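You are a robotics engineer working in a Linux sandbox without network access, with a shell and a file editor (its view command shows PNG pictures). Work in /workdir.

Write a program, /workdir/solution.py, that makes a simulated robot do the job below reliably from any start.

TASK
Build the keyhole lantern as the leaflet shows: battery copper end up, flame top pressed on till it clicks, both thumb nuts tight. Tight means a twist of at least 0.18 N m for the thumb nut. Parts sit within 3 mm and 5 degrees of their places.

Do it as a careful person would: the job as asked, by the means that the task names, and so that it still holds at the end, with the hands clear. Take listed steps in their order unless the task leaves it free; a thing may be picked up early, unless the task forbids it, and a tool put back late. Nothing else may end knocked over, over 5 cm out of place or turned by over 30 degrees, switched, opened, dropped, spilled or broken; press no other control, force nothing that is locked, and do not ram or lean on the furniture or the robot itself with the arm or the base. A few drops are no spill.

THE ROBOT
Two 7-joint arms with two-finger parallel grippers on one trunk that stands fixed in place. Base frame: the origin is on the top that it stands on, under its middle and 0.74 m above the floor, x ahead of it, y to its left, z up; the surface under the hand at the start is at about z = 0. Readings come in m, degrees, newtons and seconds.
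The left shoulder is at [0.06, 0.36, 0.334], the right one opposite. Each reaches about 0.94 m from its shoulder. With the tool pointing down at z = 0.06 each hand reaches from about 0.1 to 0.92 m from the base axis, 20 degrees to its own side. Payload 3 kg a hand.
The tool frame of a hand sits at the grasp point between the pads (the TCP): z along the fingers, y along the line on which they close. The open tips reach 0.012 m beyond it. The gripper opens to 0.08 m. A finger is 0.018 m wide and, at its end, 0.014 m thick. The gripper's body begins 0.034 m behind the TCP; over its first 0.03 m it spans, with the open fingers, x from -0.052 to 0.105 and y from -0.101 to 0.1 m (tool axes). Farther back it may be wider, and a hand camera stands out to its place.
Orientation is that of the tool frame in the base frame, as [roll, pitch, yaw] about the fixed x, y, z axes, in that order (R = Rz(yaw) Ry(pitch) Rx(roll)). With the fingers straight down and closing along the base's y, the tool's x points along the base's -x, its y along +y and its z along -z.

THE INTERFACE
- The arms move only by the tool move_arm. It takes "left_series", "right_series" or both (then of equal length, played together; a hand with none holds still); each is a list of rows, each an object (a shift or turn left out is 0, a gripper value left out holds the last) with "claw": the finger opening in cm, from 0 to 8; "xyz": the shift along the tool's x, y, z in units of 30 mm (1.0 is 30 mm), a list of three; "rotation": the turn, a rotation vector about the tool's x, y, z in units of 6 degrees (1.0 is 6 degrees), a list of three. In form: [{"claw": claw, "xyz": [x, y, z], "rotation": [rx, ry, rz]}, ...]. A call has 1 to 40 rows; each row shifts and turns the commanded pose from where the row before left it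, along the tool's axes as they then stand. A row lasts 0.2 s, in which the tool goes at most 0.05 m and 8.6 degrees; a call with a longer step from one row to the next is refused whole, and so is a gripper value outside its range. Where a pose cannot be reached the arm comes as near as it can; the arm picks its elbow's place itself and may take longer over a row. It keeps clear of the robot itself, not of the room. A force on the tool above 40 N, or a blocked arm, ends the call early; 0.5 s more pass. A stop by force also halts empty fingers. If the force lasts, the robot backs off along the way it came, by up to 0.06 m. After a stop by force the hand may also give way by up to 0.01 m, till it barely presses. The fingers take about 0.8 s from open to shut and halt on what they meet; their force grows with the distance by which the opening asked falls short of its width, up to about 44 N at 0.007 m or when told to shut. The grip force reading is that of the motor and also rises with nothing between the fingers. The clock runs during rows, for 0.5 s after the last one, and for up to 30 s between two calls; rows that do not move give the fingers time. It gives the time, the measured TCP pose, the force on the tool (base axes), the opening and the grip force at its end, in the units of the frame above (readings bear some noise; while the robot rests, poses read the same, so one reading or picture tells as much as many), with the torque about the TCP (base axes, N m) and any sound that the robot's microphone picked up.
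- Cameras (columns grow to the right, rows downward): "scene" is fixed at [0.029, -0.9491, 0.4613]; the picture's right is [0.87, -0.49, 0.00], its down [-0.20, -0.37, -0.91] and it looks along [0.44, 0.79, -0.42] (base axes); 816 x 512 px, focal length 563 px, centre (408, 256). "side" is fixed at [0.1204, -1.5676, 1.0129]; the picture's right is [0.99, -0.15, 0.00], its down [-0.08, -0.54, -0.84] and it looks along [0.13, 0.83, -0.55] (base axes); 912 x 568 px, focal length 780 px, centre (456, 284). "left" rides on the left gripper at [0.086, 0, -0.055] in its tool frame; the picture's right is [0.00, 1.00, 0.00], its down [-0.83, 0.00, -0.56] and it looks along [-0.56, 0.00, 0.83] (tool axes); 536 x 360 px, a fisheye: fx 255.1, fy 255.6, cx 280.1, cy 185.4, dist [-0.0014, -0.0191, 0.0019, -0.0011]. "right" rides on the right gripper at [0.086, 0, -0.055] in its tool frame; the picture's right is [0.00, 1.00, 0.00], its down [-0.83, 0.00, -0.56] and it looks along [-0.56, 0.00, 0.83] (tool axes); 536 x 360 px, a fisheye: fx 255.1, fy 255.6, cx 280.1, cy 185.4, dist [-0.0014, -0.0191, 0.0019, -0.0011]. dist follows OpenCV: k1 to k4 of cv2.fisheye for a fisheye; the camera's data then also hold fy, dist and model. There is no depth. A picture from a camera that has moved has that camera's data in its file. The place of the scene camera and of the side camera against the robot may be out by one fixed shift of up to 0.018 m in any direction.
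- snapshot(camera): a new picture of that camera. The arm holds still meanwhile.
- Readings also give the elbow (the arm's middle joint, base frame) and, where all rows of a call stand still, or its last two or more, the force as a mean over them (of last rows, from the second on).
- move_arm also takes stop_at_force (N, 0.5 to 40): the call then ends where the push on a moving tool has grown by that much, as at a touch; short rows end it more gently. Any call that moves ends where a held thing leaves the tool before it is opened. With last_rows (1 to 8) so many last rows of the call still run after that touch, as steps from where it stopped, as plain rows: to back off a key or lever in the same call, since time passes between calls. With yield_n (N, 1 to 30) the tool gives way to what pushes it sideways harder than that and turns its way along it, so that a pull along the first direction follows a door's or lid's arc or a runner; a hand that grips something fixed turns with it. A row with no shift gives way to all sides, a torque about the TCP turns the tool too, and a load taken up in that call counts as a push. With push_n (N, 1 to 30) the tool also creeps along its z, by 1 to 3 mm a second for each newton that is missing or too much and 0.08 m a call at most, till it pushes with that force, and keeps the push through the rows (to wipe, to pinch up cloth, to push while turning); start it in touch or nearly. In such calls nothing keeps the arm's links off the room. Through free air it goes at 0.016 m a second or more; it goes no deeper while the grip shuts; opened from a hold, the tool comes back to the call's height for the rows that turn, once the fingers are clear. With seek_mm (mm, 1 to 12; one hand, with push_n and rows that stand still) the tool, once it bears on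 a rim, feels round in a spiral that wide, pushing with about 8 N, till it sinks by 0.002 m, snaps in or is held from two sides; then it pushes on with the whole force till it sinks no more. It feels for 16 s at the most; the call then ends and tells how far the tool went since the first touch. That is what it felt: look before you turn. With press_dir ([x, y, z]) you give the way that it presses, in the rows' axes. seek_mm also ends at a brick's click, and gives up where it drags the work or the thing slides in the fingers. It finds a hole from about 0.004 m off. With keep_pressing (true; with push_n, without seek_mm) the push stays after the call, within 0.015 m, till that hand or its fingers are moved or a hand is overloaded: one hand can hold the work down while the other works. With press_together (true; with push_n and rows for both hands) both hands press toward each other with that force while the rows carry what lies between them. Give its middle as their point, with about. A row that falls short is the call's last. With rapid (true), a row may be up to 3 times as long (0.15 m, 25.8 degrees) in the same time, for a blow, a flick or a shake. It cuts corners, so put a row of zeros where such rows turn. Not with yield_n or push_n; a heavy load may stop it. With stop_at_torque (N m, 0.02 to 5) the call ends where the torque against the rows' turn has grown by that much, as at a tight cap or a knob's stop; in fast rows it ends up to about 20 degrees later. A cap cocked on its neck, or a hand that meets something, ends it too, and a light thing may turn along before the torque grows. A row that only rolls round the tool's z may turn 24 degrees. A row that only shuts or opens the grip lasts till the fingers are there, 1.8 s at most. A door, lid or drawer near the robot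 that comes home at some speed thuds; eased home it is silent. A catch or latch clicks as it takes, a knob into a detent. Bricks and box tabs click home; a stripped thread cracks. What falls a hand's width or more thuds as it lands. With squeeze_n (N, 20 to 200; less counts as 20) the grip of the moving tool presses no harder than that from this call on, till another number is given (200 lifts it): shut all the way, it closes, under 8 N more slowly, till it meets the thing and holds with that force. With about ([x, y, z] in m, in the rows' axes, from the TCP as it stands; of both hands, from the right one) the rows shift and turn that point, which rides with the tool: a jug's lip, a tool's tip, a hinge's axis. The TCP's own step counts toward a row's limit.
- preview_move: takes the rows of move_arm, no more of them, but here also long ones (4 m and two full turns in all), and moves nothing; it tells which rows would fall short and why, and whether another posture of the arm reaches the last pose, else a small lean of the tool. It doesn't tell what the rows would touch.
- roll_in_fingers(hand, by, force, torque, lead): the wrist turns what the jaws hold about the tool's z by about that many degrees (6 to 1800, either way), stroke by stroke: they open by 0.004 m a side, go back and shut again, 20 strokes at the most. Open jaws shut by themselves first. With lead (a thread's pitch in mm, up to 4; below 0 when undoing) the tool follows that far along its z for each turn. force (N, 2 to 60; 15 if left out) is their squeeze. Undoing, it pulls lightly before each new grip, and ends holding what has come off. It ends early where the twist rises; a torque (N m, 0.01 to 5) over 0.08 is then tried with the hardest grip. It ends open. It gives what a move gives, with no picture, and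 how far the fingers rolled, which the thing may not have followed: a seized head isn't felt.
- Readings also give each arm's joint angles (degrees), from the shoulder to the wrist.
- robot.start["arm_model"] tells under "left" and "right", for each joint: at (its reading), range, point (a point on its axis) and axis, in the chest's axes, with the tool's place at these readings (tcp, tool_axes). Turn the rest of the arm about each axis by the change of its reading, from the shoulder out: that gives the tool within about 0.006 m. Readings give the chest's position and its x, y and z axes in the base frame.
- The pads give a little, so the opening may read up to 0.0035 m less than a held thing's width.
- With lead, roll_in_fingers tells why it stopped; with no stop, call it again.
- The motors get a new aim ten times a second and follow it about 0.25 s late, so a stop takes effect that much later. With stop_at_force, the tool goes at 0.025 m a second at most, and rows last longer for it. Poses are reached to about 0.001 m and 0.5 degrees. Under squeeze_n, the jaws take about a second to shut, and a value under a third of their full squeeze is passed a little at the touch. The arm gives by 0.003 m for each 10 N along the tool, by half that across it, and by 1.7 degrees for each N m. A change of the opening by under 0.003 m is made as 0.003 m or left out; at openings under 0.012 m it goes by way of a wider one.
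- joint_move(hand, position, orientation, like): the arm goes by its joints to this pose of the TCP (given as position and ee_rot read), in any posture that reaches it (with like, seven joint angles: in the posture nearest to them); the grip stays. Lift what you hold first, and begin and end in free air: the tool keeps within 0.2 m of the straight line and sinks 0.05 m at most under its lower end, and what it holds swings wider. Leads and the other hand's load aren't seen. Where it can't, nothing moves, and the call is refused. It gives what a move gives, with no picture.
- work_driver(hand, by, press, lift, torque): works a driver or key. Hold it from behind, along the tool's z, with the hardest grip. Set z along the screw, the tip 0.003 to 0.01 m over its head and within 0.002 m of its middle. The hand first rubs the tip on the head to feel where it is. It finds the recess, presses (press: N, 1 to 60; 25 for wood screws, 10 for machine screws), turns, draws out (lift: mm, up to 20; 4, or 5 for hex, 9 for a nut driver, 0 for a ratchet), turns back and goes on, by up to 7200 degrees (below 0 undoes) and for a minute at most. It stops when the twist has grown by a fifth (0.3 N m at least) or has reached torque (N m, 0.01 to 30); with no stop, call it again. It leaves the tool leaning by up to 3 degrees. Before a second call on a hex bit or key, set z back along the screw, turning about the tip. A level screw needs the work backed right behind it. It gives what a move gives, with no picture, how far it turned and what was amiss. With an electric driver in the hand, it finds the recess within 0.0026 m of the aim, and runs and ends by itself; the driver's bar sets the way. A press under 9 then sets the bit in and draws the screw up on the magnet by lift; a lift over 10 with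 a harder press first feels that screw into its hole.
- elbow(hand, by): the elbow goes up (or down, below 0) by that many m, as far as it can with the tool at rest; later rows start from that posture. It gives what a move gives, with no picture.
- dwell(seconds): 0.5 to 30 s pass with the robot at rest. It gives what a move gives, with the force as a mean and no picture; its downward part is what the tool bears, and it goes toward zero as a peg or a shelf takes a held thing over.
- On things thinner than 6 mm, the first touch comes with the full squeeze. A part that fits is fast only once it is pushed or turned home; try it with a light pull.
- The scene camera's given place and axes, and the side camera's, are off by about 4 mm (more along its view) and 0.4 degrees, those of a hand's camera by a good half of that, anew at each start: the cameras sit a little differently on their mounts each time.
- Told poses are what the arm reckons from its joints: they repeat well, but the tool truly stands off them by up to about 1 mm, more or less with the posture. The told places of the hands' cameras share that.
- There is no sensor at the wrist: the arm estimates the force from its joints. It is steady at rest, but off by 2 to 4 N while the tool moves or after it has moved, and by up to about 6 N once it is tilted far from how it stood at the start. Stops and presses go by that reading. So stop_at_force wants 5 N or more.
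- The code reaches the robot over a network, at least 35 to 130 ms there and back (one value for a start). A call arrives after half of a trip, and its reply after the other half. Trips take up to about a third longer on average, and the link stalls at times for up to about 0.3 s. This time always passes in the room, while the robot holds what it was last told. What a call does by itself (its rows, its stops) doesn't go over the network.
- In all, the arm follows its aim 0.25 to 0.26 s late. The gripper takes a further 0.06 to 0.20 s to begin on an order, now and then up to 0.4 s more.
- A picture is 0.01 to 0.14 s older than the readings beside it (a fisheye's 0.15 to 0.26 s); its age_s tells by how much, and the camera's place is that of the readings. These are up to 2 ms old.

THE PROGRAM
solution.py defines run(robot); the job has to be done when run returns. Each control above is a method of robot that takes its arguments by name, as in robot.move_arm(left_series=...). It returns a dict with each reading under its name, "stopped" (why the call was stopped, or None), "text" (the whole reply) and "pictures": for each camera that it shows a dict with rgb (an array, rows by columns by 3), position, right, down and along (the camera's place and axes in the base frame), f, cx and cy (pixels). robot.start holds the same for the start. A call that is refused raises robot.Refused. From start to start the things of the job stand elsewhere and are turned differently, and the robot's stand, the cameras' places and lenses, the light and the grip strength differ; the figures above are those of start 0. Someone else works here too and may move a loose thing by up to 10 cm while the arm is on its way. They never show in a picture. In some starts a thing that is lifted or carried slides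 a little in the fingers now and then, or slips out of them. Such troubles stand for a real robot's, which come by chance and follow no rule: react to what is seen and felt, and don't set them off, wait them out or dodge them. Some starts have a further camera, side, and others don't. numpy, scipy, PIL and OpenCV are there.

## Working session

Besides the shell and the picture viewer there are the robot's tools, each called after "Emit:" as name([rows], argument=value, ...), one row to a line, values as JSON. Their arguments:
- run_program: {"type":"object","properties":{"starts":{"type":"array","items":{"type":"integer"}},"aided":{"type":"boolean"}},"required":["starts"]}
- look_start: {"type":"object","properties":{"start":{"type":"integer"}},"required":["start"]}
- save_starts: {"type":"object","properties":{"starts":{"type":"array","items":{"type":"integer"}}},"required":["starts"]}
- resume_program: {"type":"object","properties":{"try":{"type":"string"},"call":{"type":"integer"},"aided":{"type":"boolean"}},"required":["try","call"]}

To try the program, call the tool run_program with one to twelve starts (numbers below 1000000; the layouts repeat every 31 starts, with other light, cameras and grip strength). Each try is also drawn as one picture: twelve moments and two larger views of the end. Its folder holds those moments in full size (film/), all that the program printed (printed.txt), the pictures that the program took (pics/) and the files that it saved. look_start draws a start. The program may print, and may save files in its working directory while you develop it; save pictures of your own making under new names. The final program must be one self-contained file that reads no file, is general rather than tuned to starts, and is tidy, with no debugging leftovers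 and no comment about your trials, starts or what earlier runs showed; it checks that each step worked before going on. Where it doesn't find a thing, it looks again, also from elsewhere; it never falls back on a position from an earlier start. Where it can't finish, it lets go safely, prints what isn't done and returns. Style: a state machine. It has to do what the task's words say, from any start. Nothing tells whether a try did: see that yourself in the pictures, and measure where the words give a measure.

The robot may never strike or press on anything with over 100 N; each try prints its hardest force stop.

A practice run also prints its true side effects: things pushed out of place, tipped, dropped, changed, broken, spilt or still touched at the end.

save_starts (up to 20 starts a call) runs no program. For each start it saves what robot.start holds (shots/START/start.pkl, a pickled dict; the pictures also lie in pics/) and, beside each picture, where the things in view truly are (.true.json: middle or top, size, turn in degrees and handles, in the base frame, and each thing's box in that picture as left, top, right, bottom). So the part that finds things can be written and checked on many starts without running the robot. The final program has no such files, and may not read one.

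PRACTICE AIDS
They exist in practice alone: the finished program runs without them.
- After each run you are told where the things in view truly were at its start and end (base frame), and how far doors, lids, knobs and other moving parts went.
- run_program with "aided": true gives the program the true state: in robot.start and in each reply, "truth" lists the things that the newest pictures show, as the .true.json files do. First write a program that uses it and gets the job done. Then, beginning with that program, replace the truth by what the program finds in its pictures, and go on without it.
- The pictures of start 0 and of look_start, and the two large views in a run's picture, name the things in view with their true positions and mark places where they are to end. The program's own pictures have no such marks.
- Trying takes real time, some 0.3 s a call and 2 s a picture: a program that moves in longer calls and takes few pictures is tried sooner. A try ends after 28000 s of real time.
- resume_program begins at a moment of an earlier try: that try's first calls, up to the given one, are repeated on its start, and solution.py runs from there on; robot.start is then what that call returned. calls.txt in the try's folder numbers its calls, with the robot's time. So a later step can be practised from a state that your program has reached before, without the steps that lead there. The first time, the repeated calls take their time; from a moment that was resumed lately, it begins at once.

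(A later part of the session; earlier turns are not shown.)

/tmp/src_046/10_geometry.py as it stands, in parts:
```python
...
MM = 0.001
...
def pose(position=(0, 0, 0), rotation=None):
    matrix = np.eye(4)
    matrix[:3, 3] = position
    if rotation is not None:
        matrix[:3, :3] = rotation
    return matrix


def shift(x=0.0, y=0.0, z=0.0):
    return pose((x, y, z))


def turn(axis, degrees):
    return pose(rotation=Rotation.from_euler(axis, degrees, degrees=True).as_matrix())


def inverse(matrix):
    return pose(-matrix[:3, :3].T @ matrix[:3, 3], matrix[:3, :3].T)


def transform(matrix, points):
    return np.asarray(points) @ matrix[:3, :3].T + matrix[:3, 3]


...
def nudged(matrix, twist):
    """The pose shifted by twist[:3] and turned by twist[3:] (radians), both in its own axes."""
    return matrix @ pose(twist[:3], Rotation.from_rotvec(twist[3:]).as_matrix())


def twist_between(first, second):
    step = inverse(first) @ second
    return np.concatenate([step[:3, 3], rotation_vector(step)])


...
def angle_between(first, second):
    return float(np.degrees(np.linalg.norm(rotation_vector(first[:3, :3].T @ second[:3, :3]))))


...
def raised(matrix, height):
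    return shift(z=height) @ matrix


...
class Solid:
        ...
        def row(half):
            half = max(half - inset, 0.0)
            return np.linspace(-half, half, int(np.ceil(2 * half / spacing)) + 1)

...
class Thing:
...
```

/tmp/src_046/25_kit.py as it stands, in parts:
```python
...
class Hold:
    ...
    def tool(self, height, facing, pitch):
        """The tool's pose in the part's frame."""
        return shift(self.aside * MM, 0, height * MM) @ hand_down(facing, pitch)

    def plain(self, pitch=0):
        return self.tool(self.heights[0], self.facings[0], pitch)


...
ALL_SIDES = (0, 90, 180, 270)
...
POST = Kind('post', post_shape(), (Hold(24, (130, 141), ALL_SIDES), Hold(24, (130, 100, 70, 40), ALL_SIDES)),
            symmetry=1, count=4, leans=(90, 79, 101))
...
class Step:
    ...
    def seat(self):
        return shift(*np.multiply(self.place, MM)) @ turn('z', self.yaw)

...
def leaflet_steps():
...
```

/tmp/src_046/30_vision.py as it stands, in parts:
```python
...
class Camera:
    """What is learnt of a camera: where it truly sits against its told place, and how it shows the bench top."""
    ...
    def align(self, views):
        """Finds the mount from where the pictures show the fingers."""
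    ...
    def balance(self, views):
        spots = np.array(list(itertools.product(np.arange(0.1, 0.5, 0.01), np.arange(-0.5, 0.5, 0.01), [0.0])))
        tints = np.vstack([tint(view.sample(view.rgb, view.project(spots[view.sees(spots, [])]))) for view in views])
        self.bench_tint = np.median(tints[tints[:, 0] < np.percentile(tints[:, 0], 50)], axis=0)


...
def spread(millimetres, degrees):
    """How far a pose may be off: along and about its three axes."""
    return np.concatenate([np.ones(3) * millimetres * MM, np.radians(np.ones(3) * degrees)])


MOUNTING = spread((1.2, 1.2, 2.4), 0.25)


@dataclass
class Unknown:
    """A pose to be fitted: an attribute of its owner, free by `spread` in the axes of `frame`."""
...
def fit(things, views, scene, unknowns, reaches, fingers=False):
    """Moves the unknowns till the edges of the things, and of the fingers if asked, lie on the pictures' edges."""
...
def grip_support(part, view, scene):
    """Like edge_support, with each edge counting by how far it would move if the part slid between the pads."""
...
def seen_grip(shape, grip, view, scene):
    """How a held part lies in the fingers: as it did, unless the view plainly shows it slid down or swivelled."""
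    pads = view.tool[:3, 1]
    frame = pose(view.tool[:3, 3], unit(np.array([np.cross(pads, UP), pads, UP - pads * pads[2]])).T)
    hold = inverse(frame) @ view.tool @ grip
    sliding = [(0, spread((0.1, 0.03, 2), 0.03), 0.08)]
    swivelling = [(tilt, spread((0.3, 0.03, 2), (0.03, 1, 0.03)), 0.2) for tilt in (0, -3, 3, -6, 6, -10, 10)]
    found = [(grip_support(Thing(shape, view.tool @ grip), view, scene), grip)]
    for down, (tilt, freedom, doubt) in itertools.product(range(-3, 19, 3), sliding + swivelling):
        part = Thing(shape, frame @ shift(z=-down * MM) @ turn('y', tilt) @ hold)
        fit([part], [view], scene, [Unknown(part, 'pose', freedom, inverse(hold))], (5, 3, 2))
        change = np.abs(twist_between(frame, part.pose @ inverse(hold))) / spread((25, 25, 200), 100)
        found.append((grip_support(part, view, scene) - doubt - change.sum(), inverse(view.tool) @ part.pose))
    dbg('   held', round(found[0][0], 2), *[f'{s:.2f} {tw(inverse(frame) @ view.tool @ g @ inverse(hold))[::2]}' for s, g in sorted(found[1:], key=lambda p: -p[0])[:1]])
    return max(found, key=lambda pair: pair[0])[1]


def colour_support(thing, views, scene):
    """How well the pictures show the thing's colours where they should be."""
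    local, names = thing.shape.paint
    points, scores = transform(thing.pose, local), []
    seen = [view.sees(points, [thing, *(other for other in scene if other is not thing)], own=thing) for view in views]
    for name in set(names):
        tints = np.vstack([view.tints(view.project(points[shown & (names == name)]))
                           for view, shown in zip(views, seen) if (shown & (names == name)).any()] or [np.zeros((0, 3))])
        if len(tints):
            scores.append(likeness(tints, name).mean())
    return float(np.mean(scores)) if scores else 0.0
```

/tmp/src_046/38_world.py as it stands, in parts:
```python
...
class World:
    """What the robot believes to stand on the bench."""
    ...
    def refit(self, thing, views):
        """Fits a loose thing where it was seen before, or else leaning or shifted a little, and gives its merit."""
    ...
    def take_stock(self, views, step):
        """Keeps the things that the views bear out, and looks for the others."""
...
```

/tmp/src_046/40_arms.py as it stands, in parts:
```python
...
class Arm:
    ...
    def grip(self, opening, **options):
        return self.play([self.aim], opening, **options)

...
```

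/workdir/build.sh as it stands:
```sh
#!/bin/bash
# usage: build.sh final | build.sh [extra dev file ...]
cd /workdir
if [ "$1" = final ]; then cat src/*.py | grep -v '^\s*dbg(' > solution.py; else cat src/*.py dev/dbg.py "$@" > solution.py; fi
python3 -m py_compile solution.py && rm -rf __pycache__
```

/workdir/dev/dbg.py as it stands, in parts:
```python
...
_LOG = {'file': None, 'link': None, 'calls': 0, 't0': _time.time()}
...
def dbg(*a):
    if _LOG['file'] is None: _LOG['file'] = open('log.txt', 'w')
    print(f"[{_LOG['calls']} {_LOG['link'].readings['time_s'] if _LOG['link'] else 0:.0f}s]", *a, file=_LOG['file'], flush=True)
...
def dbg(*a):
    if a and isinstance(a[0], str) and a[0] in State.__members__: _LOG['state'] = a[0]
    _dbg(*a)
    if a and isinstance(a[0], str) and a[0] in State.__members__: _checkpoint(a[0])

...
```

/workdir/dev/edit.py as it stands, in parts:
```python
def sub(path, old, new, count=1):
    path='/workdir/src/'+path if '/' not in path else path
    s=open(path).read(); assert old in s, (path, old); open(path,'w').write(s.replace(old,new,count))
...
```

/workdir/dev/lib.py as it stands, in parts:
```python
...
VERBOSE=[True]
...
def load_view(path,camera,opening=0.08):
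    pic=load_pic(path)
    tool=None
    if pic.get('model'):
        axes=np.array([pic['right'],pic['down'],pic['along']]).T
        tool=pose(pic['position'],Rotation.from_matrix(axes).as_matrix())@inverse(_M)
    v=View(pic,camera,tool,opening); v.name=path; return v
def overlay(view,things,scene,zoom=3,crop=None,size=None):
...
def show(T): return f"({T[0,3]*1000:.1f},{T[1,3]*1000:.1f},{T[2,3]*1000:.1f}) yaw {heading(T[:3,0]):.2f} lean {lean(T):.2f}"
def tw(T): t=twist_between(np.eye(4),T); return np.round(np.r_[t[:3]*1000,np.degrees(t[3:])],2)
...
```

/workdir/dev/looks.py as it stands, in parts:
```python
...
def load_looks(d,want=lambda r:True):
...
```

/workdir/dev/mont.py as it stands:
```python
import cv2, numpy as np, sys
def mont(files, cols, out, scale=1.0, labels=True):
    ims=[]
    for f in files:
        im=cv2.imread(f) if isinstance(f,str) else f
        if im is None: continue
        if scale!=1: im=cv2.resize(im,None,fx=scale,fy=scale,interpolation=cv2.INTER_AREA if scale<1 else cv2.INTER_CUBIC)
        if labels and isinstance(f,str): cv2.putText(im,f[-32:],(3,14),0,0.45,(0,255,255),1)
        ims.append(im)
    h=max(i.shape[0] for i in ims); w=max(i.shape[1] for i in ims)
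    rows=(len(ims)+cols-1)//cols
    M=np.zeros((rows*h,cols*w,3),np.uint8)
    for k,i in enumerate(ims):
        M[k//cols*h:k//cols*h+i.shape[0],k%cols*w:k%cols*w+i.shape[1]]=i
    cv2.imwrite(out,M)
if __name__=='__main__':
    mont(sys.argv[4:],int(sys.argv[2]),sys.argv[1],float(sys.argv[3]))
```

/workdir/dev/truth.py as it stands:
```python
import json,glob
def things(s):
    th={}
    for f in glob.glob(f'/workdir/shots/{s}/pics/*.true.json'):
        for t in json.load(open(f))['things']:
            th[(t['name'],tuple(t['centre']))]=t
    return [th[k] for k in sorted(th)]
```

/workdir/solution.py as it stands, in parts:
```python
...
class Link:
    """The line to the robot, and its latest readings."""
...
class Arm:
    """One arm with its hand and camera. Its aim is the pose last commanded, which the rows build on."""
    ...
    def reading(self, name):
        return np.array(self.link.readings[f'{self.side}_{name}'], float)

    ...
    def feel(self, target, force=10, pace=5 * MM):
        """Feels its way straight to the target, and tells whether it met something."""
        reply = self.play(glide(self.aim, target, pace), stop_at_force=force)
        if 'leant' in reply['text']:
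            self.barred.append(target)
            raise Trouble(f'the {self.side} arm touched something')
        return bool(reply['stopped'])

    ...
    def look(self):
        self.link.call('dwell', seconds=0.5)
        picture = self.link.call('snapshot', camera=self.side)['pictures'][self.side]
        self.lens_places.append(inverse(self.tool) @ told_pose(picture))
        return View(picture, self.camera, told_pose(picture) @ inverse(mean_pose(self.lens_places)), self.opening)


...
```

View /tmp/o.png

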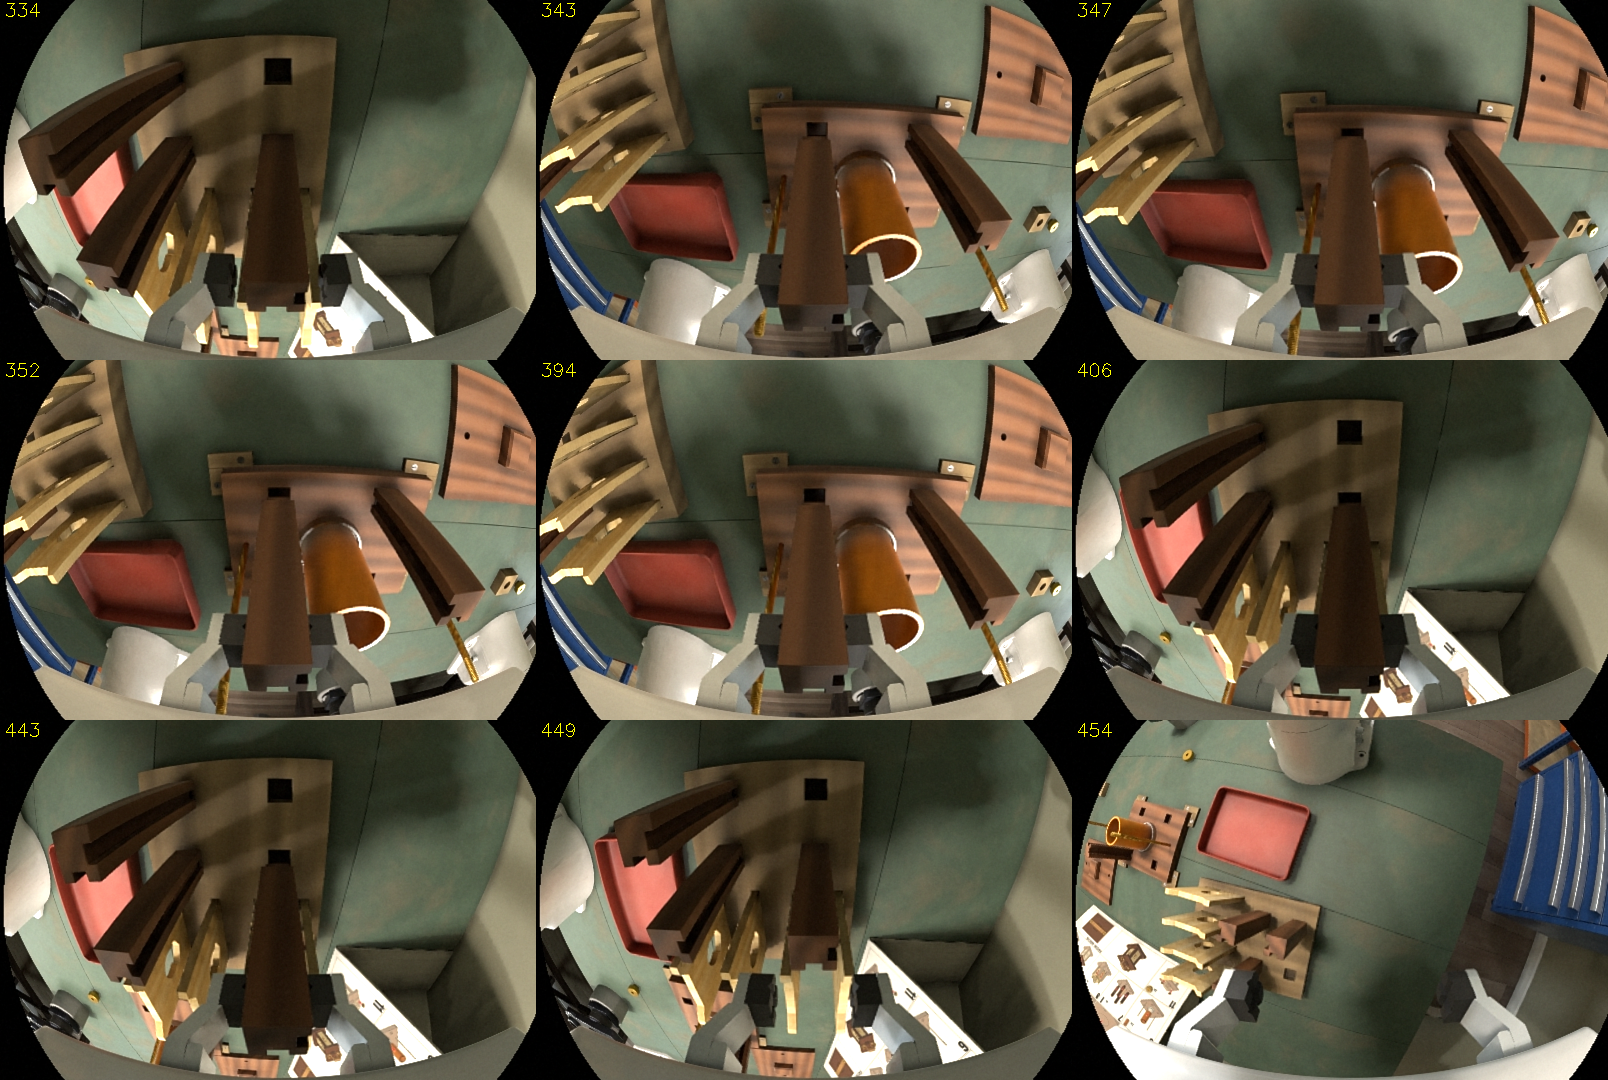

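```bash
cd /workdir && sed -n 1,45p dev/lib.py; cat dev/t_held.py | head -40
```

```text
import glob, json, re, sys, os, time
_src=''.join(open(f).read() for f in sorted(glob.glob('/workdir/src/*.py')))
open('/tmp/_all.py','w').write(_src)
exec(compile(_src,'/tmp/_all.py','exec'))
sys.path.insert(0,'/workdir/dev')
VERBOSE=[True]
def dbg(*a):
    if VERBOSE[0]: print(*a)
from mont import mont
from truth import things as true_things
_M=pose((0.0856,0,-0.0546),Rotation.from_matrix(np.array([[0,1,0],[-0.8266,0,-0.5628],[-0.5628,0,0.8266]]).T).as_matrix())
def load_pic(path):
    pic=json.load(open(path.replace('.png','.json'))); pic['rgb']=cv2.imread(path)[:,:,::-1].copy(); return pic
def load_view(path,camera,opening=0.08):
    pic=load_pic(path)
    tool=None
    if pic.get('model'):
        axes=np.array([pic['right'],pic['down'],pic['along']]).T
        tool=pose(pic['position'],Rotation.from_matrix(axes).as_matrix())@inverse(_M)
    v=View(pic,camera,tool,opening); v.name=path; return v
def overlay(view,things,scene,zoom=3,crop=None,size=None):
    im=view.rgb[:,:,::-1].astype(np.uint8)
    trs=[t for th in things if len(t:=Trace(th,view,scene,2))]
    x0,y0,x1,y1=0,0,im.shape[1],im.shape[0]
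    if crop is not None:
        P=view.project(np.vstack([th.points() for th in things]))
        x0,y0=np.clip(P.min(0)-crop,0,[x1-10,y1-10]).astype(int); x1,y1=np.clip(P.max(0)+crop,[x0+10,y0+10],[x1,y1]).astype(int)
    if size: zoom=size/max(x1-x0,y1-y0)
    im=cv2.resize(im[y0:y1,x0:x1],None,fx=zoom,fy=zoom,interpolation=cv2.INTER_CUBIC)
    for t in trs:
        m,w=t.misses(1.0)
        for p,mm,ww in zip(t.pixels,m,w):
            q=((p-[x0,y0]+0.5)*zoom-0.5)
            cv2.circle(im,(int(q[0]*16),int(q[1]*16)),16,(255,255,0) if ww>0.3 and abs(mm)<0.8 else (255,0,255),-1,cv2.LINE_AA,4)
    return im
def fit_dims(things,builder,dims,free,views,scene,unknowns,rounds=(4,3,2,2,2),sigma=2.0):
    dims=dict(dims); d0=dict(dims)
    stiff=np.concatenate([u.spread for u in unknowns]+[np.full(len(free),sigma)])**-2.
    for reach in rounds:
        sh=builder(**dims)
        for t in things: t.shape=sh
        trs=[t for th in things for v in views if len(t:=Trace(th,v,scene,reach))]
        alt=[builder(**{**dims,k:dims[k]+1e-4}) for k in free]
        L=[]
        for t in trs:
exec(open('/workdir/dev/looks.py').read())
recs,cams=load_looks(sys.argv[1]); t0=time.time(); n=0
for r in recs:
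    if r.get('held') and r['state'] in ('ALIGN','INSERT') and (len(sys.argv)<3 or re.search(sys.argv[2],r['goal'])):
        print(r['call'],r['goal'],end=' '); n+=1
        seen_grip(r['thing'].shape,r['grip'],r['view'],[t for t in r['scene'].values() if t is not r['thing']])
print((time.time()-t0)/n)
```

```bash
cd /workdir && cat > dev/bare.py <<'E'
"""Helpers for runs of the final build (no logs): first_world(run) replays the first survey from its pictures."""
exec(open('/workdir/dev/lib.py').read())
np.set_printoptions(suppress=True,linewidth=200)
def files(run): return dict(sorted((int(re.findall(r'(\d+)_\w+\.png',f)[0]),f) for f in glob.glob(f'/workdir/runs/{run}/pics/*t.png') if '/000_' not in f))
def first_world(run):
    fs=files(run); cams={'l':Camera(),'r':Camera()}
    view=lambda n,opening=0.08: load_view(fs[n],cams[fs[n].split('_')[-1][0]],opening)
    views=[v for v in map(view,list(fs)[:10]) if abs(v.told[2,3]-0.41)<0.003]
    for c in cams.values():
        own=[v for v in views if v.camera is c]; c.align(own); c.balance(own)
    VERBOSE[0]=False; w=World(); w.take_stock(views,leaflet_steps()[0]); VERBOSE[0]=True
    return w,view
E
cat > /tmp/a.py <<'E'
exec(open('/workdir/dev/bare.py').read())
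w,view=first_world('046_start41')
ims=[]
for pre,ns in ((334,(343,347,352,394,406,443)),(498,(506,510)),(275,(283,288))):
    v=view(pre,0.036); tool=raised(v.tool,-0.008)
    p=min((t for t in w.loose if t.kind is POST),key=lambda t:np.linalg.norm(t.pose[:2,3]-tool[:2,3]))
    print('refit',w.refit(p,[view(pre-4,0.036),v]),show(p.pose)); grip=inverse(tool)@p.pose; print(tw(grip@POST.holds[0].plain())[:3])
    from itertools import product
    g0=min((inverse(POST.holds[0].tool(0,f,0)) for f in ALL_SIDES),key=lambda g:angle_between(g,grip)); g0[:3,3]=grip[:3,3]*[1,0,1]
    for n in ns:
        v=view(n,0.0232); row=[]
        for tilt in (-4,-3,-2,-1.5,-1,-0.5,0,0.5,1,1.5,2,3,4):
            row.append(grip_support(Thing(POST.shape,v.tool@turn('y',tilt)@g0),v,[]))
        print(n,np.round(row,2)); seen_grip(POST.shape,g0,v,[])
        if n in (347,510): ims.append(overlay(v,[Thing(POST.shape,v.tool@g0)],[],crop=25,size=800))
h=max(i.shape[0] for i in ims)
cv2.imwrite('/tmp/o.png',np.clip(np.hstack([np.pad(i,((0,h-i.shape[0]),(0,0),(0,0))) for i in ims])*1.6,0,255))
E
python3 /tmp/a.py
```

```text
refit 0.647865626475282 (444.7,396.8,11.7) yaw -82.88 lean 0.01
[-0.75 -0.46  0.39]
343 [0.19 0.19 0.2  0.2  0.23 0.25 0.26 0.35 0.34 0.31 0.32 0.33 0.33]
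   held 0.26 0.52 [ 0.    1.06 -0.  ]
347 [0.19 0.19 0.19 0.2  0.22 0.23 0.23 0.3  0.34 0.28 0.27 0.33 0.47]
   held 0.23 0.52 [ 0.01  1.06 -0.  ]
352 [0.18 0.19 0.19 0.2  0.25 0.24 0.28 0.35 0.28 0.24 0.26 0.32 0.4 ]
   held 0.28 0.53 [ 0.    1.11 -0.  ]
394 [0.16 0.22 0.28 0.29 0.19 0.15 0.15 0.14 0.14 0.15 0.16 0.23 0.45]
   held 0.15 0.48 [ 0.01  1.83 -1.24]
406 [0.21 0.22 0.33 0.26 0.19 0.17 0.16 0.16 0.15 0.17 0.26 0.27 0.23]
   held 0.16 0.40 [ 0.05  2.01 -1.44]
443 [0.2  0.22 0.32 0.22 0.18 0.18 0.18 0.17 0.17 0.17 0.17 0.25 0.27]
   held 0.18 0.35 [-0.03  2.57 -1.67]
refit 0.65208695133046 (444.2,396.4,12.1) yaw -82.57 lean 0.02
[ 0.03 -0.35  0.11]
506 [0.29 0.33 0.41 0.47 0.53 0.59 0.61 0.6  0.62 0.53 0.42 0.36 0.33]
   held 0.61 0.54 [ 0.   -0.08 -0.  ]
510 [0.3  0.35 0.43 0.49 0.55 0.61 0.62 0.6  0.64 0.55 0.44 0.38 0.48]
   held 0.62 0.55 [ 0.   -0.11 -0.  ]
refit 0.7099424831932034 (436.8,456.1,12.0) yaw -83.26 lean 0.00
[-0.11 -0.64  0.14]
283 [0.36 0.42 0.5  0.56 0.63 0.69 0.65 0.68 0.6  0.46 0.39 0.35 0.31]
   held 0.65 0.58 [ 0.  -0.1 -0. ]
288 [0.32 0.39 0.47 0.53 0.6  0.66 0.63 0.67 0.6  0.45 0.39 0.37 0.47]
   held 0.63 0.57 [-0.   -0.14 -0.  ][ WARN:0@28.052] global loadsave.cpp:1063 imwrite_ Unsupported depth image for selected encoder is fallbacked to CV_8U.
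```

View /tmp/o.png

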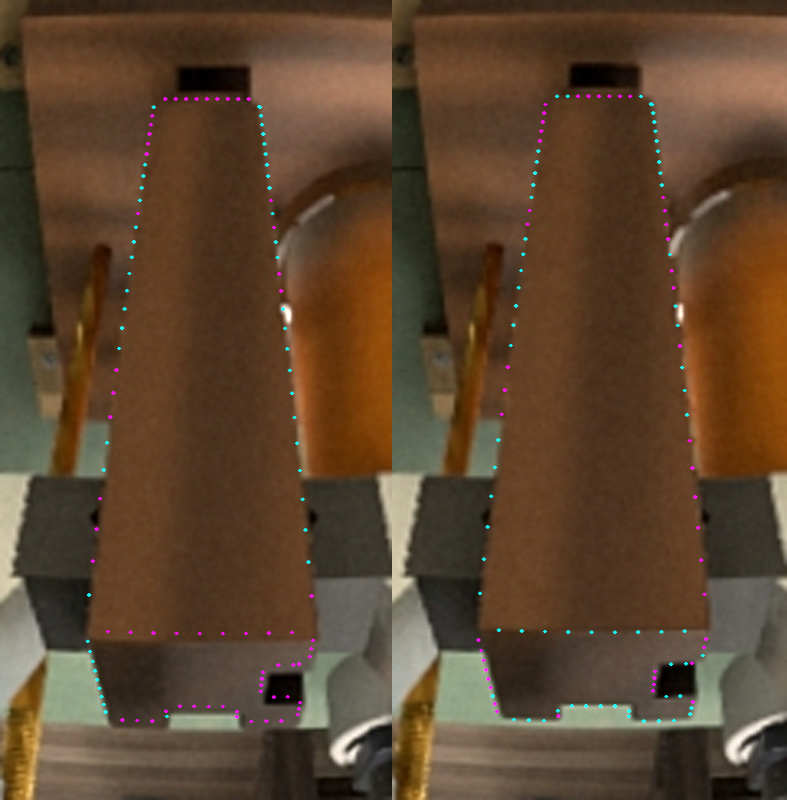

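```bash
cd /workdir && for d in runs/037_* runs/042_* runs/043_*; do r=$(grep "RETRY" $d/log.txt | cut -d' ' -f4- | uniq -c | paste -sd,); [ -n "$r" ] && echo "$d $r"; done; sed -n 1,30p dev/looks.py; cat >> /tmp/a.py <<'E'
print('free fits')
g0=min((inverse(POST.holds[0].tool(0,f,0)) for f in ALL_SIDES),key=lambda g:angle_between(g,grip))
for pre,ns in ((334,(343,347,352,357,363,368,373,378,383,389,394,402,406,412,427,443)),(498,(506,510)),(275,(283,288))):
    v=view(pre,0.036); tool=raised(v.tool,-0.008)
    p=min((t for t in w.loose if t.kind is POST),key=lambda t:np.linalg.norm(t.pose[:2,3]-tool[:2,3])); grip=inverse(tool)@p.pose
    g0=min((inverse(POST.holds[0].tool(0,f,0)) for f in ALL_SIDES),key=lambda g:angle_between(g,grip)); g0[:3,3]=grip[:3,3]*[0,0,1]
    for n in ns:
        v=view(n,0.0232); out=[]
        for x,z,tilt in product((-2,0,2),(-2,0,2),(-2,0,2)):
            t=Thing(POST.shape,v.tool@shift(x*MM,0,z*MM)@turn('y',tilt)@g0)
            fit([t],[v],[],[Unknown(t,'pose',spread((2,0.03,2),(0.03,1.5,0.03)),inverse(g0))],(5,3,2))
            g=inverse(v.tool)@t.pose; out.append((grip_support(t,v,[]),tw(g@inverse(g0))[::2],(g-g0)[0,3]*1000))
        s,t,e=max(out,key=lambda o:o[0]); print(n,round(s,2),t,'tip',round(e,1),'tip in world',np.round(transform(v.tool,[e*MM,0,g0[2,3]])*1000,1))
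print(show(w.seat(leaflet_steps()[6])))
E
python3 /tmp/a.py 2>/dev/null | sed -n '/free fits/,$p'
```

```text
runs/037_start1       1 flame top
runs/037_start4       1 flame top,      1 amber tube
runs/037_start6       1 amber tube
runs/037_start8       1 flame top,      1 post
runs/042_start27       5 flame top,      2 amber tube
runs/042_start28       1 candle body
runs/043_start31       4 amber tube
runs/043_start37       1 amber tube
exec(open('/workdir/dev/lib.py').read())
import pickle
KIND={k.name:k for k in (BENCH,BASE,RACK,*LOOSE_KINDS)}
def load_looks(d,want=lambda r:True):
    recs=pickle.load(open(f'{d}/looks.pkl','rb'))
    fs=[f for f in sorted(glob.glob(f'{d}/pics/*t.png'),key=lambda f:int(f.split('/')[-1].split('_')[0]))]
    pos=np.array([json.load(open(f.replace('.png','.json')))['position'] for f in fs])
    cams={'left':Camera(),'right':Camera()}; k=-1
    for r in recs:
        k+=1+next(i for i in range(len(fs)-k-1) if np.abs(pos[k+1+i]-r['told'][:3,3]).max()<1e-6)
        if not want(r): continue
        c=cams[r['side']]; c.mount=r['mount']; c.bench_tint=r['tint']
        v=View(load_pic(fs[k]),c,r['tool'],r['opening']); v.name=fs[k]; v.drift=np.eye(4); r['view']=v
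        r['scene']={i:Thing(KIND[n].shape,T,KIND[n]) for i,n,T in r['things']}
        if 'part' in r:
            i,n,T=r['part']; r['held']=i not in r['scene']
            if r['held']: r['scene'][i]=Thing(KIND[n].shape,r['tool']@r['grip'],KIND[n])
            r['thing']=r['scene'][i]
    return [r for r in recs if 'view' in r],cams
def tiles(ims,cols,size):
    out=np.zeros((-(-len(ims)//cols)*size,cols*size,3),np.uint8)
    for i,im in enumerate(ims):
        im=im[:size,:size]; out[i//cols*size:i//cols*size+im.shape[0],i%cols*size:i%cols*size+im.shape[1]]=im
    cv2.imwrite('/tmp/o.png',out)
def crop(r,size=400,margin=15,things=None,dots=True,gain=1.0):
    v=r['view']; th=things or [r['thing']]
    keep=v.rgb; v.rgb=np.clip(keep*gain,0,255)
    if dots: im=overlay(v,th,list(r['scene'].values()),crop=margin,size=size)
    else: im=overlay(v,[Thing(Shape(*t.shape.solids),t.pose) for t in th],[],crop=margin,size=size)
    v.rgb=keep
free fits
343 0.69 [-0.23 -0.95  0.53] tip 1.0 tip in world [355.  123.3  43.9]
347 0.69 [-0.07 -1.02  0.63] tip 1.4 tip in world [355.4 122.9  30.1]
352 0.7 [ 0.08 -1.18  0.21] tip 0.6 tip in world [355.3 121.9  33. ]
357 0.69 [-0.3  -1.02  0.25] tip 0.3 tip in world [354.3 120.7  32.7]
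363 0.69 [-0.72 -0.92  0.  ] tip -0.7 tip in world [353.  120.6  33.2]
368 0.67 [-0.45 -1.19 -0.23] tip -1.0 tip in world [353.3 123.4  33. ]
373 0.7 [-0.72 -1.24 -0.42] tip -1.7 tip in world [351.1 120.8  33. ]
378 0.68 [-0.67 -1.33 -0.66] tip -2.2 tip in world [352.9 121.1  32.9]
383 0.68 [-0.86 -1.32 -0.95] tip -3.0 tip in world [349.2 120.3  32.4]
389 0.69 [-2.56 -0.72 -1.9 ] tip -6.9 tip in world [345.8 123.2  32.5]
394 0.7 [-0.97 -1.45 -1.34] tip -4.0 tip in world [351.2 121.   32.3]
402 0.59 [-0.79 -1.62 -1.56] tip -4.3 tip in world [444.4 396.8  50.2]
406 0.64 [-0.75 -1.72 -1.61] tip -4.4 tip in world [445.4 396.6  36.8]
412 0.6 [-2.16 -1.19 -1.12] tip -4.7 tip in world [445.  396.4  39.1]
427 0.56 [-1.5  -1.74 -1.23] tip -4.3 tip in world [444.9 397.5  39.7]
443 0.58 [-1.21 -2.04 -1.49] tip -4.6 tip in world [443.8 395.   38.9]
506 0.69 [ 0.71 -0.34  0.58] tip 2.0 tip in world [355.8 123.2  43.9]
510 0.71 [ 0.91 -0.44  0.55] tip 2.2 tip in world [356.3 122.5  31.2]
283 0.74 [ 0.75 -0.58  0.06] tip 0.9 tip in world [356.1  28.9  43.8]
288 0.74 [ 0.55 -0.43  0.17] tip 0.9 tip in world [356.9  27.8  31.8]
(354.1,122.3,7.7) yaw -179.22 lean 0.04
```

```bash
cd /workdir && cp solution.py /workdir/dev/final_046.py && python3 - <<'E'
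exec(open('/workdir/dev/bare.py').read())
fs=list(files('046_start41')); L=[l.strip() for l in open('runs/046_start41/calls.txt')]
snaps=[i for i,l in enumerate(L) if 'snapshot' in l]
print(len(fs),len(snaps))
for a,b in ((334,357),(498,517)):
    print('\n'.join(l[:90] for l in L[snaps[fs.index(a)]:snaps[fs.index(b)]+1])); print()
E
```

```text
161 161
295 502.5 s snapshot
296 503.6 s move_arm
297 504.8 s move_arm
298 507.0 s move_arm
299 509.1 s joint_move
300 509.3 s preview_move
301 511.3 s move_arm
302 512.4 s dwell
303 512.5 s snapshot
304 514.3 s move_arm
305 515.6 s move_arm
306 516.7 s dwell
307 516.8 s snapshot
308 518.9 s move_arm
309 520.4 s move_arm
310 521.4 s move_arm
311 522.5 s dwell
312 522.7 s snapshot
313 524.6 s move_arm
314 526.1 s move_arm
315 527.1 s move_arm
316 528.2 s dwell
317 528.3 s snapshot

452 706.9 s snapshot
453 708.0 s move_arm
454 709.2 s move_arm
455 711.6 s move_arm
456 713.7 s joint_move
457 713.9 s preview_move
458 715.9 s move_arm
459 717.0 s dwell
460 717.1 s snapshot
461 719.0 s move_arm
462 720.2 s move_arm
463 721.3 s dwell
464 721.4 s snapshot
465 723.5 s move_arm
466 726.1 s move_arm
467 728.0 s move_arm
468 729.1 s move_arm
469 730.2 s dwell
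470 730.3 s snapshot
```

```bash
cd /workdir && cat > dev/x_post.py <<'E'

def run(robot):
    link = Link(robot); arm = Arm(link, 'left')
    def tell(tag):
        arm.look(); T = _LOG['truth']; T = T['things'] if isinstance(T, dict) else T
        dbg('Q', tag, show(arm.tool), arm.reading('ee_rot'), arm.reading('ft_force'), [(t['centre'], t['yaw'], t['tilt'], t['foot_top_z']) for t in T if 'post' in t['name'] and t['centre'][1] < 0.2])
    tell('brink'); start = arm.aim
    for i in range(8):
        met = arm.feel(raised(arm.aim, -1.5 * MM), 12, 1.5 * MM); tell(f'down {met}')
        if met or abs(arm.reading('ft_force')[2]) > 16: break
E
bash build.sh dev/x_post.py
```

```text
(no output)
```

Emit:
resume_program(try="046_start41", call=308, aided=true)

```text
start 41: the program crashed; ended at 520 s after 2 calls; force stops 0; side effects: ln post3 is still touched; picture: runs/047_start41/film.png
truly, at the start (base frame, m): grooved post middle [0.358, 0.447, 0.084], turned -83.0 degrees; lantern panel middle [0.351, 0.306, 0.072], turned -83.0 degrees; grooved post middle [0.438, 0.456, 0.084], turned -83.0 degrees; lantern panel middle [0.393, 0.311, 0.072], turned -83.0 degrees; grooved post middle [0.365, 0.387, 0.084], turned -83.0 degrees; lantern panel middle [0.435, 0.316, 0.072], turned -83.0 degrees; grooved post middle [0.445, 0.396, 0.084], turned -83.0 degrees; lantern panel middle [0.477, 0.32, 0.072], turned -83.0 degrees; candle dish middle [0.034, -0.179, 0.008], turned -1.0 degrees; candle body middle [0.361, -0.435, 0.021], turned 53.0 degrees; battery middle [0.185, -0.044, 0.025], turned 112.0 degrees; amber tube middle [0.388, -0.314, 0.049], turned 28.0 degrees; lantern roof middle [0.434, -0.137, 0.015], turned -86.0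 degrees; lantern handle middle [0.453, 0.089, 0.027], turned -65.0 degrees; flame top middle [0.261, -0.082, 0.02], turned 97.0 degrees; thumb nut middle [0.21, -0.321, 0.009], turned -98.0 degrees
truly, at the end (base frame, m): grooved post middle [0.358, 0.447, 0.084], turned -83.0 degrees; lantern panel middle [0.351, 0.306, 0.072], turned -83.0 degrees; grooved post middle [0.356, 0.027, 0.08], turned 91.0 degrees; lantern panel middle [0.393, 0.311, 0.072], turned -83.0 degrees; grooved post middle [0.365, 0.387, 0.084], turned -83.0 degrees; lantern panel middle [0.435, 0.316, 0.072], turned -83.0 degrees; grooved post middle [0.353, 0.122, 0.096], turned -179.0 degrees; lantern panel middle [0.477, 0.32, 0.072], turned -83.0 degrees; candle dish middle [0.309, 0.075, 0.026], turned 144.0 degrees; candle body middle [0.31, 0.075, 0.043], turned 166.0 degrees; battery middle [0.309, 0.075, 0.051], turned 6.0 degrees; amber tube middle [0.31, 0.075, 0.077], turned -159.0 degrees; lantern roof middle [0.434, -0.137, 0.015], turned -86.0 degrees; lantern handle middle [0.381, -0.419, 0.027], turned -112.0 degrees; flame top middle [0.31, 0.075, 0.084], turned -173.0 degrees; thumb nut middle [0.21, -0.321, 0.009], turned -98.0 degrees
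Traceback (most recent call last):
  File "solution.py", line 2508, in run
    met = arm.feel(raised(arm.aim, -1.5 * MM), 12, 1.5 * MM); tell(f'down {met}')
  File "solution.py", line 1418, in feel
    reply = self.play(glide(self.aim, target, pace), stop_at_force=force)
  File "solution.py", line 1401, in play
    reply = self.link.call('move_arm', **{f'{self.side}_series': rows}, **options)
  File "solution.py", line 2468, in _flushed
    _flush()
    ~~~~~~^^
  File "solution.py", line 2462, in _flush
    rec.update(mount=view.camera.mount, drift=view.drift, tint=view.camera.bench_tint, things=[(id(t), t.kind.name, t.pose.copy()) for t in [b.world.bench, *b.world.things[1:]] if t])
                                                                                                                                             ^^^^^^^
AttributeError: 'NoneType' object has no attribute 'world'
```

```bash
cd /workdir && grep Q runs/047_start41/log.txt; sed -i "s/link = Link(robot); arm = Arm(link, 'left')/arm = Builder(robot).arms[0]/" dev/x_post.py; bash build.sh dev/x_post.py
```

```text
[2 520s] Q brink (354.2,122.0,154.5) yaw 1.0 lean 179.7 [-179.7    0.1    1. ] [ 0.2 -1.1 -0.5] [([0.356, 0.027, 0.08], 91.0, 0, [0.008, 0.152]), ([0.353, 0.122, 0.096], -179.0, 0, [0.024, 0.168])]
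```

```bash
cd /workdir && sed -n '/plan flame top/,/plan post 1/p' runs/042_start27/log.txt | grep -E "plan|located|gripped|place|held|inserted|drift|checked|pressed" | cut -c1-150; echo; sed -n '/plan amber/,/plan post 1/p' runs/043_start31/log.txt | grep -E "plan|located|gripped|place|held|inserted|drift|checked|pressed" | cut -c1-150 | tail -25
```

```text
[139 240s] plan flame top right (100.6,-30.6,19.0) yaw -22.5 lean 150.0 16.8
[148 283s]    located [ 0.48 -1.37 -0.94 -0.   -0.   -0.  ] 0.8 
[152 288s]    located [-0.27  0.12  0.23 -0.   -0.    0.  ] 0.57 
[154 291s]    gripped [-0.2  -0.13 -0.15  0.   -0.2   0.17] 
[155 293s]    place (380.0,-360.1,18.7) yaw -60.0 lean 150.2 0.4
[160 300s]    held 0.63 0.54 [0.01 0.12 0.  ]
[162 305s]    inserted 0 -0.5 0.0 [ 0.45  0.2   0.28  0.05 -0.   -0.09] 
[166 309s]    located [ 0.43 -0.74 -0.7  -0.   -0.   -0.  ] 0.8 
[167 312s] plan flame top right (380.4,-359.3,16.4) yaw 0.0 lean 172.5 1.4
[173 326s]    located [ 1.06  1.14 -0.51 -0.    0.   -0.  ] 0.83 
[177 331s]    located [ 0.08  0.54  0.13 -0.   -0.   -0.  ] 0.64 
[179 334s]    gripped [ 0.12  0.14 -0.51  0.19 -0.1  -0.1 ] 
[180 337s]    place (342.5,144.7,81.6) yaw 49.4 lean 172.6 0.6
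[186 344s]    held 0.24 0.53 [ 0.01  0.89 -0.  ]
[186 344s]    drift [0.74 0.03 2.03] [-0.19  0.17  0.08] [array([-0.1,  0.3, -0. , -0.1,  0. ,  0. ])]
[190 348s]    held 0.62 0.54 [ 0.01  0.   -0.  ]
[190 348s]    drift [0.61 0.16 2.14] [-0.16  0.14  0.07] [array([-0.1, -0. ,  0. ,  0. ,  0. , -0. ])]
[192 352s]    inserted 0 11.3 0.0 [ -0.82  -0.68 -11.29   0.09   0.16   0.03] 
[195 354s]    held 0.6 0.52 [ 0.01 -0.07 -0.  ]
[195 354s]    drift [ 0.76 -0.04  2.13] [-0.17  0.14  0.07] [array([-0.1,  0.1,  0. , -0. , -0. ,  0. ])]
[197 358s]    inserted 1 11.3 0.0 [ -1.73   0.96 -11.17   0.     0.06   0.13] 
[200 360s]    held 0.6 0.52 [ 0.01 -0.08 -0.  ]
[200 360s]    drift [ 0.71 -0.09  1.97] [-0.17  0.15  0.06] [array([-0. ,  0.1,  0. , -0. ,  0. ,  0. ])]
[202 364s]    inserted 2 11.7 0.0 [ -1.43  -0.74 -11.65  -0.1    0.36   0.12] 
[205 366s]    held 0.61 0.53 [ 0.01 -0.05 -0.  ]
[205 366s]    drift [0.66 0.   2.04] [-0.17  0.15  0.04] [array([ 0.,  0.,  0.,  0.,  0., -0.])]
[207 370s]    inserted 3 12.0 0.0 [ -0.38   0.28 -12.06  -0.05  -0.55  -0.4 ] 
[210 372s]    held 0.61 0.54 [ 0.01 -0.08  0.  ]
[210 372s]    drift [ 0.74 -0.06  1.98] [-0.17  0.14  0.06] [array([-0. ,  0.1,  0. ,  0. ,  0. ,  0. ])]
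[212 376s]    inserted 4 10.8 0.0 [ -2.25   0.13 -10.64   0.21   0.26   0.12] 
[215 379s]    held 0.61 0.53 [ 0.01 -0.08 -0.  ]
[215 379s]    drift [ 0.45 -0.08  1.7 ] [-0.17  0.15  0.08] [array([-0.,  0.,  0.,  0.,  0., -0.])]
[217 384s]    inserted 5 1.3 0.0 [-0.37  0.12 -1.23 -0.11 -0.34  0.13] 
[218 386s]    pressed 24 -0.5 [-1.9 -4.8 24.6] snap
[222 391s]    drift [ 1.16 -0.44  2.22] [-0.23  0.2   0.07] []
[222 391s]    checked [-1.14 -0.43 -0.   -0.03 -0.02 -0.  ] 0.61 
[223 393s] plan amber tube right (190.4,88.8,85.3) yaw 30.0 lean 172.5 0.9
[229 404s]    located [-1.08 -0.66 -0.21 -0.02 -0.   -0.  ] 0.75 
[233 409s]    located [-0.12  0.05  0.13 -0.02  0.    0.  ] 0.65 
[235 412s]    gripped [ 0.2  -0.16 -0.28  0.01  0.1  -0.21] 
[236 415s]    place (341.8,146.1,113.9) yaw -70.7 lean 172.4 0.2
[241 420s]    held 0.72 0.65 [ 0.01 -0.03 -0.  ]
[241 420s]    drift [-0.78 -0.58  1.04] [0.12 0.14 0.03] [array([ 0.5,  0.6,  0. , -0. ,  0. ,  0. ])]
[245 428s]    held 0.71 0.63 [ 0.  0. -0.]
[245 428s]    drift [-1.22 -0.42  1.31] [0.13 0.17 0.  ] [array([ 0.1,  0.2,  0. , -0. ,  0. ,  0. ])]
[247 432s]    inserted 0 5.5 0.0 [-1.67 -0.13 -5.28  0.01 -0.13 -0.15] 
[250 434s]    held 0.71 0.63 [-0.    0.01  0.  ]
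[250 434s]    drift [-1.25 -0.37  1.31] [ 0.12  0.17 -0.01] [array([ 0. ,  0.1, -0. ,  0. , -0. ,  0. ])]
[252 438s]    inserted 1 5.3 0.0 [-0.82 -0.08 -5.19  0.01 -0.14 -0.16] 
[255 440s]    held 0.73 0.65 [ 0.01  0.01 -0.  ]
[255 440s]    drift [-1.06 -0.37  1.47] [0.13 0.16 0.01] [array([ 0.1,  0. , -0. ,  0. , -0. ,  0. ])]
[257 444s]    inserted 2 0.7 0.0 [ 0.58  0.51 -0.8  -0.23  0.27  0.35] 
[261 448s]    drift [-1.12 -0.37  1.27] [0.09 0.11 0.01] []
[261 448s]    checked [ 0.19  1.09  0.   -0.23 -0.03 -0.  ] 0.79 
[262 450s] plan post 1 left (474.7,428.4,142.4) yaw 164.7 lean 180.0 0.9

[244 406s] plan amber tube right (497.7,-497.2,84.5) yaw -45.0 lean 180.0 0.5
[251 418s]    located [ 0.26 -0.25  0.14  0.    0.01 -0.01] 0.89 
[255 422s]    located [-0.07  0.06 -0.19 -0.01  0.01 -0.02] 0.84 
[257 425s]    gripped [-0.02  0.24  0.42 -0.09  0.1   0.01] 
[258 427s]    place (303.2,-83.2,112.2) yaw -38.1 lean 179.9 0.2
[263 433s]    held 0.81 0.73 [0.   0.04 0.  ]
[263 433s]    drift [0.42 0.25 0.44] [-0.    0.03  0.02] [array([-0.1, -0.3,  0. ,  0. , -0. ,  0. ])]
[267 439s]    held 0.81 0.73 [-0.01  0.03  0.  ]
[267 439s]    drift [0.37 0.11 0.19] [ 0.03  0.   -0.01] [array([ 0.1, -0.3, -0. ,  0. ,  0. ,  0. ])]
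[269 443s]    inserted 0 6.0 0.0 [ 0.24 -0.71 -6.02  0.17 -0.1   0.12] 
[272 445s]    held 0.79 0.71 [-0.01  0.01  0.  ]
[272 445s]    drift [0.26 0.2  0.3 ] [ 0.04  0.02 -0.  ] [array([ 0.2, -0.1, -0. ,  0. ,  0. ,  0. ])]
[274 449s]    inserted 1 5.9 0.0 [-0.42  0.08 -5.93 -0.35 -0.29  0.12] 
[277 451s]    held 0.82 0.74 [ 0.01 -0.04 -0.  ]
[277 451s]    drift [ 0.49 -0.11  0.19] [0.05 0.03 0.  ] [array([-0. ,  0.1,  0. , -0. , -0. ,  0. ])]
[279 454s]    inserted 2 6.0 0.0 [ 0.49 -0.17 -6.02 -0.05  0.31 -0.38] 
[282 456s]    held 0.75 0.68 [-0.   -0.09 -0.  ]
[282 456s]    drift [0.27 0.26 0.22] [0.05 0.03 0.  ] [array([ 0.,  0.,  0., -0.,  0.,  0.])]
[284 460s]    inserted 3 5.8 0.0 [-0.59  0.63 -5.75  0.45  0.22  0.12] 
[287 462s]    held 0.79 0.72 [-0.   -0.07 -0.  ]
[287 462s]    drift [0.41 0.24 0.27] [ 0.05  0.02 -0.  ] [array([-0.1, -0.1,  0. ,  0. , -0. ,  0. ])]
[289 466s]    inserted 4 1.1 0.0 [ 0.1   0.1  -1.1  -0.04 -0.09  0.12] 
[293 469s]    drift [0.34 0.37 0.47] [ 0.06  0.02 -0.  ] []
[293 469s]    checked [ 0.17 -0.51  0.    0.03  0.    0.  ] 0.84 
[294 471s] plan post 1 right (368.7,269.5,141.9) yaw 12.4 lean 180.0 1.0
```

```bash
cd /workdir && python3 - <<'E'
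exec(open('/workdir/dev/edit.py').read())
sub('30_vision.py','''    swivelling = [(tilt, spread((0.3, 0.03, 2), (0.03, 1, 0.03)), 0.2) for''','''    swivelling = [(tilt, SWIVELLING, 0.2) for''')
sub('30_vision.py','''MOUNTING = spread((1.2, 1.2, 2.4), 0.25)
''','''MOUNTING = spread((1.2, 1.2, 2.4), 0.25)
SWIVELLING = spread((0.3, 0.03, 2), (0.03, 1, 0.03))
''')
sub('30_vision.py','''def colour_support(''','''def creep(shape, grip, views, scene):
    """How a held part has moved in the fingers from one view to the next, which shows more finely than how it lies."""
    grips = [grip]
    for view in views:
        part = Thing(shape, view.tool @ grips[-1])
        for _ in range(3):
            fit([part], [view], scene, [Unknown(part, 'pose', SWIVELLING * [0.1, 1, 1, 1, 1, 1], inverse(grip))], (3, 2))
        grips.append(inverse(view.tool) @ part.pose)
    return nudged(np.eye(4), twist_between(inverse(grips[2]), inverse(grips[1])) * [1, 0, 1, 0, 1, 0])


def colour_support(''')
E
cat > /tmp/b.py <<'E'
exec(open('/workdir/dev/bare.py').read())
exec(open('/workdir/dev/looks.py').read().split('\n',1)[1])
w,view=first_world('046_start41')
def track(shape,g,views):
    g0=g; out=[]
    for a,b in zip(views,views[1:]):
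        g=creep(shape,g,[a,b],[])@g; out.append(f"{(g-g0)[0,3]*1000:.1f}/{tw(g@inverse(g0))[4]:.1f}")
    print(' '.join(out))
VERBOSE[0]=False
v=view(334,0.036); tool=raised(v.tool,-0.008)
p=min((t for t in w.loose if t.kind is POST),key=lambda t:np.linalg.norm(t.pose[:2,3]-tool[:2,3])); grip=inverse(tool)@p.pose
g0=min((inverse(POST.holds[0].tool(0,f,0)) for f in ALL_SIDES),key=lambda g:angle_between(g,grip)); g0[:3,3]=grip[:3,3]*[0,0,1]
g0=seen_grip(POST.shape,g0,view(343,0.0232),[])
track(POST.shape,g0,[view(n,0.0232) for n in (343,347,352,357,363,368,373,378,383,389,394,402,406,412,417,422,427,432,437,443)])
for run in ('042_start27','043_start31'):
    recs,_=load_looks('/workdir/runs/'+run,lambda r:r['state'] in ('ALIGN','RETRY'))
    for goal,rs in itertools.groupby(recs,key=lambda r:r['goal']):
        rs=list(rs)
        if len(rs)>1: print(run,goal,end=': '); track(rs[0]['thing'].shape,rs[0]['grip'],[r['view'] for r in rs])
E
python3 /tmp/b.py
```

```text
0.4/0.2 -0.4/-0.2 -0.6/-0.3 -1.5/-0.7 -1.9/-0.8 -2.5/-1.1 -3.0/-1.3 -3.8/-1.7 -3.9/-1.7 -4.7/-2.1 -5.2/-2.3 -5.3/-2.4 -5.5/-2.4 -5.6/-2.5 -6.0/-2.6 -5.1/-2.3 -5.2/-2.3 -5.5/-2.5 -5.5/-2.5
042_start27 dish: -0.0/-0.0
042_start27 candle body: -0.1/-0.1
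042_start27 battery: 0.4/0.5
042_start27 flame top: -0.1/-0.2 -0.1/-0.2 -0.0/0.0 -0.1/-0.3 -0.1/-0.3 -0.2/-0.7 -0.1/-0.3
042_start27 amber tube: 0.1/0.1 0.3/0.2 0.2/0.1
042_start27 post 1: 2.2/1.0
042_start27 post 2: -0.1/-0.0
042_start27 post 3: -0.0/-0.0
042_start27 post 4: -0.2/-0.1
042_start27 panel 1: 0.0/0.0
042_start27 panel 2: -0.1/-0.0
042_start27 panel 3: 0.0/0.0
042_start27 panel 4: -0.1/-0.0
042_start27 handle: 0.1/0.1
042_start27 thumb nut 1: -0.0/-0.1
042_start27 thumb nut 2: 0.0/0.1
043_start31 dish: -0.0/-0.2 -0.1/-0.5
043_start31 candle body: -0.1/-0.1
043_start31 battery: -0.3/-0.3
043_start31 flame top: 0.0/0.0
043_start31 amber tube: 0.1/0.1 0.1/0.1 -0.1/-0.1 -0.1/-0.1 -0.3/-0.2
043_start31 post 1: 0.2/0.1
043_start31 post 2: -0.1/-0.0
043_start31 post 3: 0.0/0.0
043_start31 post 4: 0.0/0.0
043_start31 panel 1: 0.0/0.0
043_start31 panel 2: -0.0/-0.0
043_start31 panel 3: -0.0/-0.0
043_start31 panel 4: -0.1/-0.1
043_start31 handle: 0.0/0.0
043_start31 thumb nut 1: -0.0/-0.2
043_start31 thumb nut 2: 0.1/0.4
```

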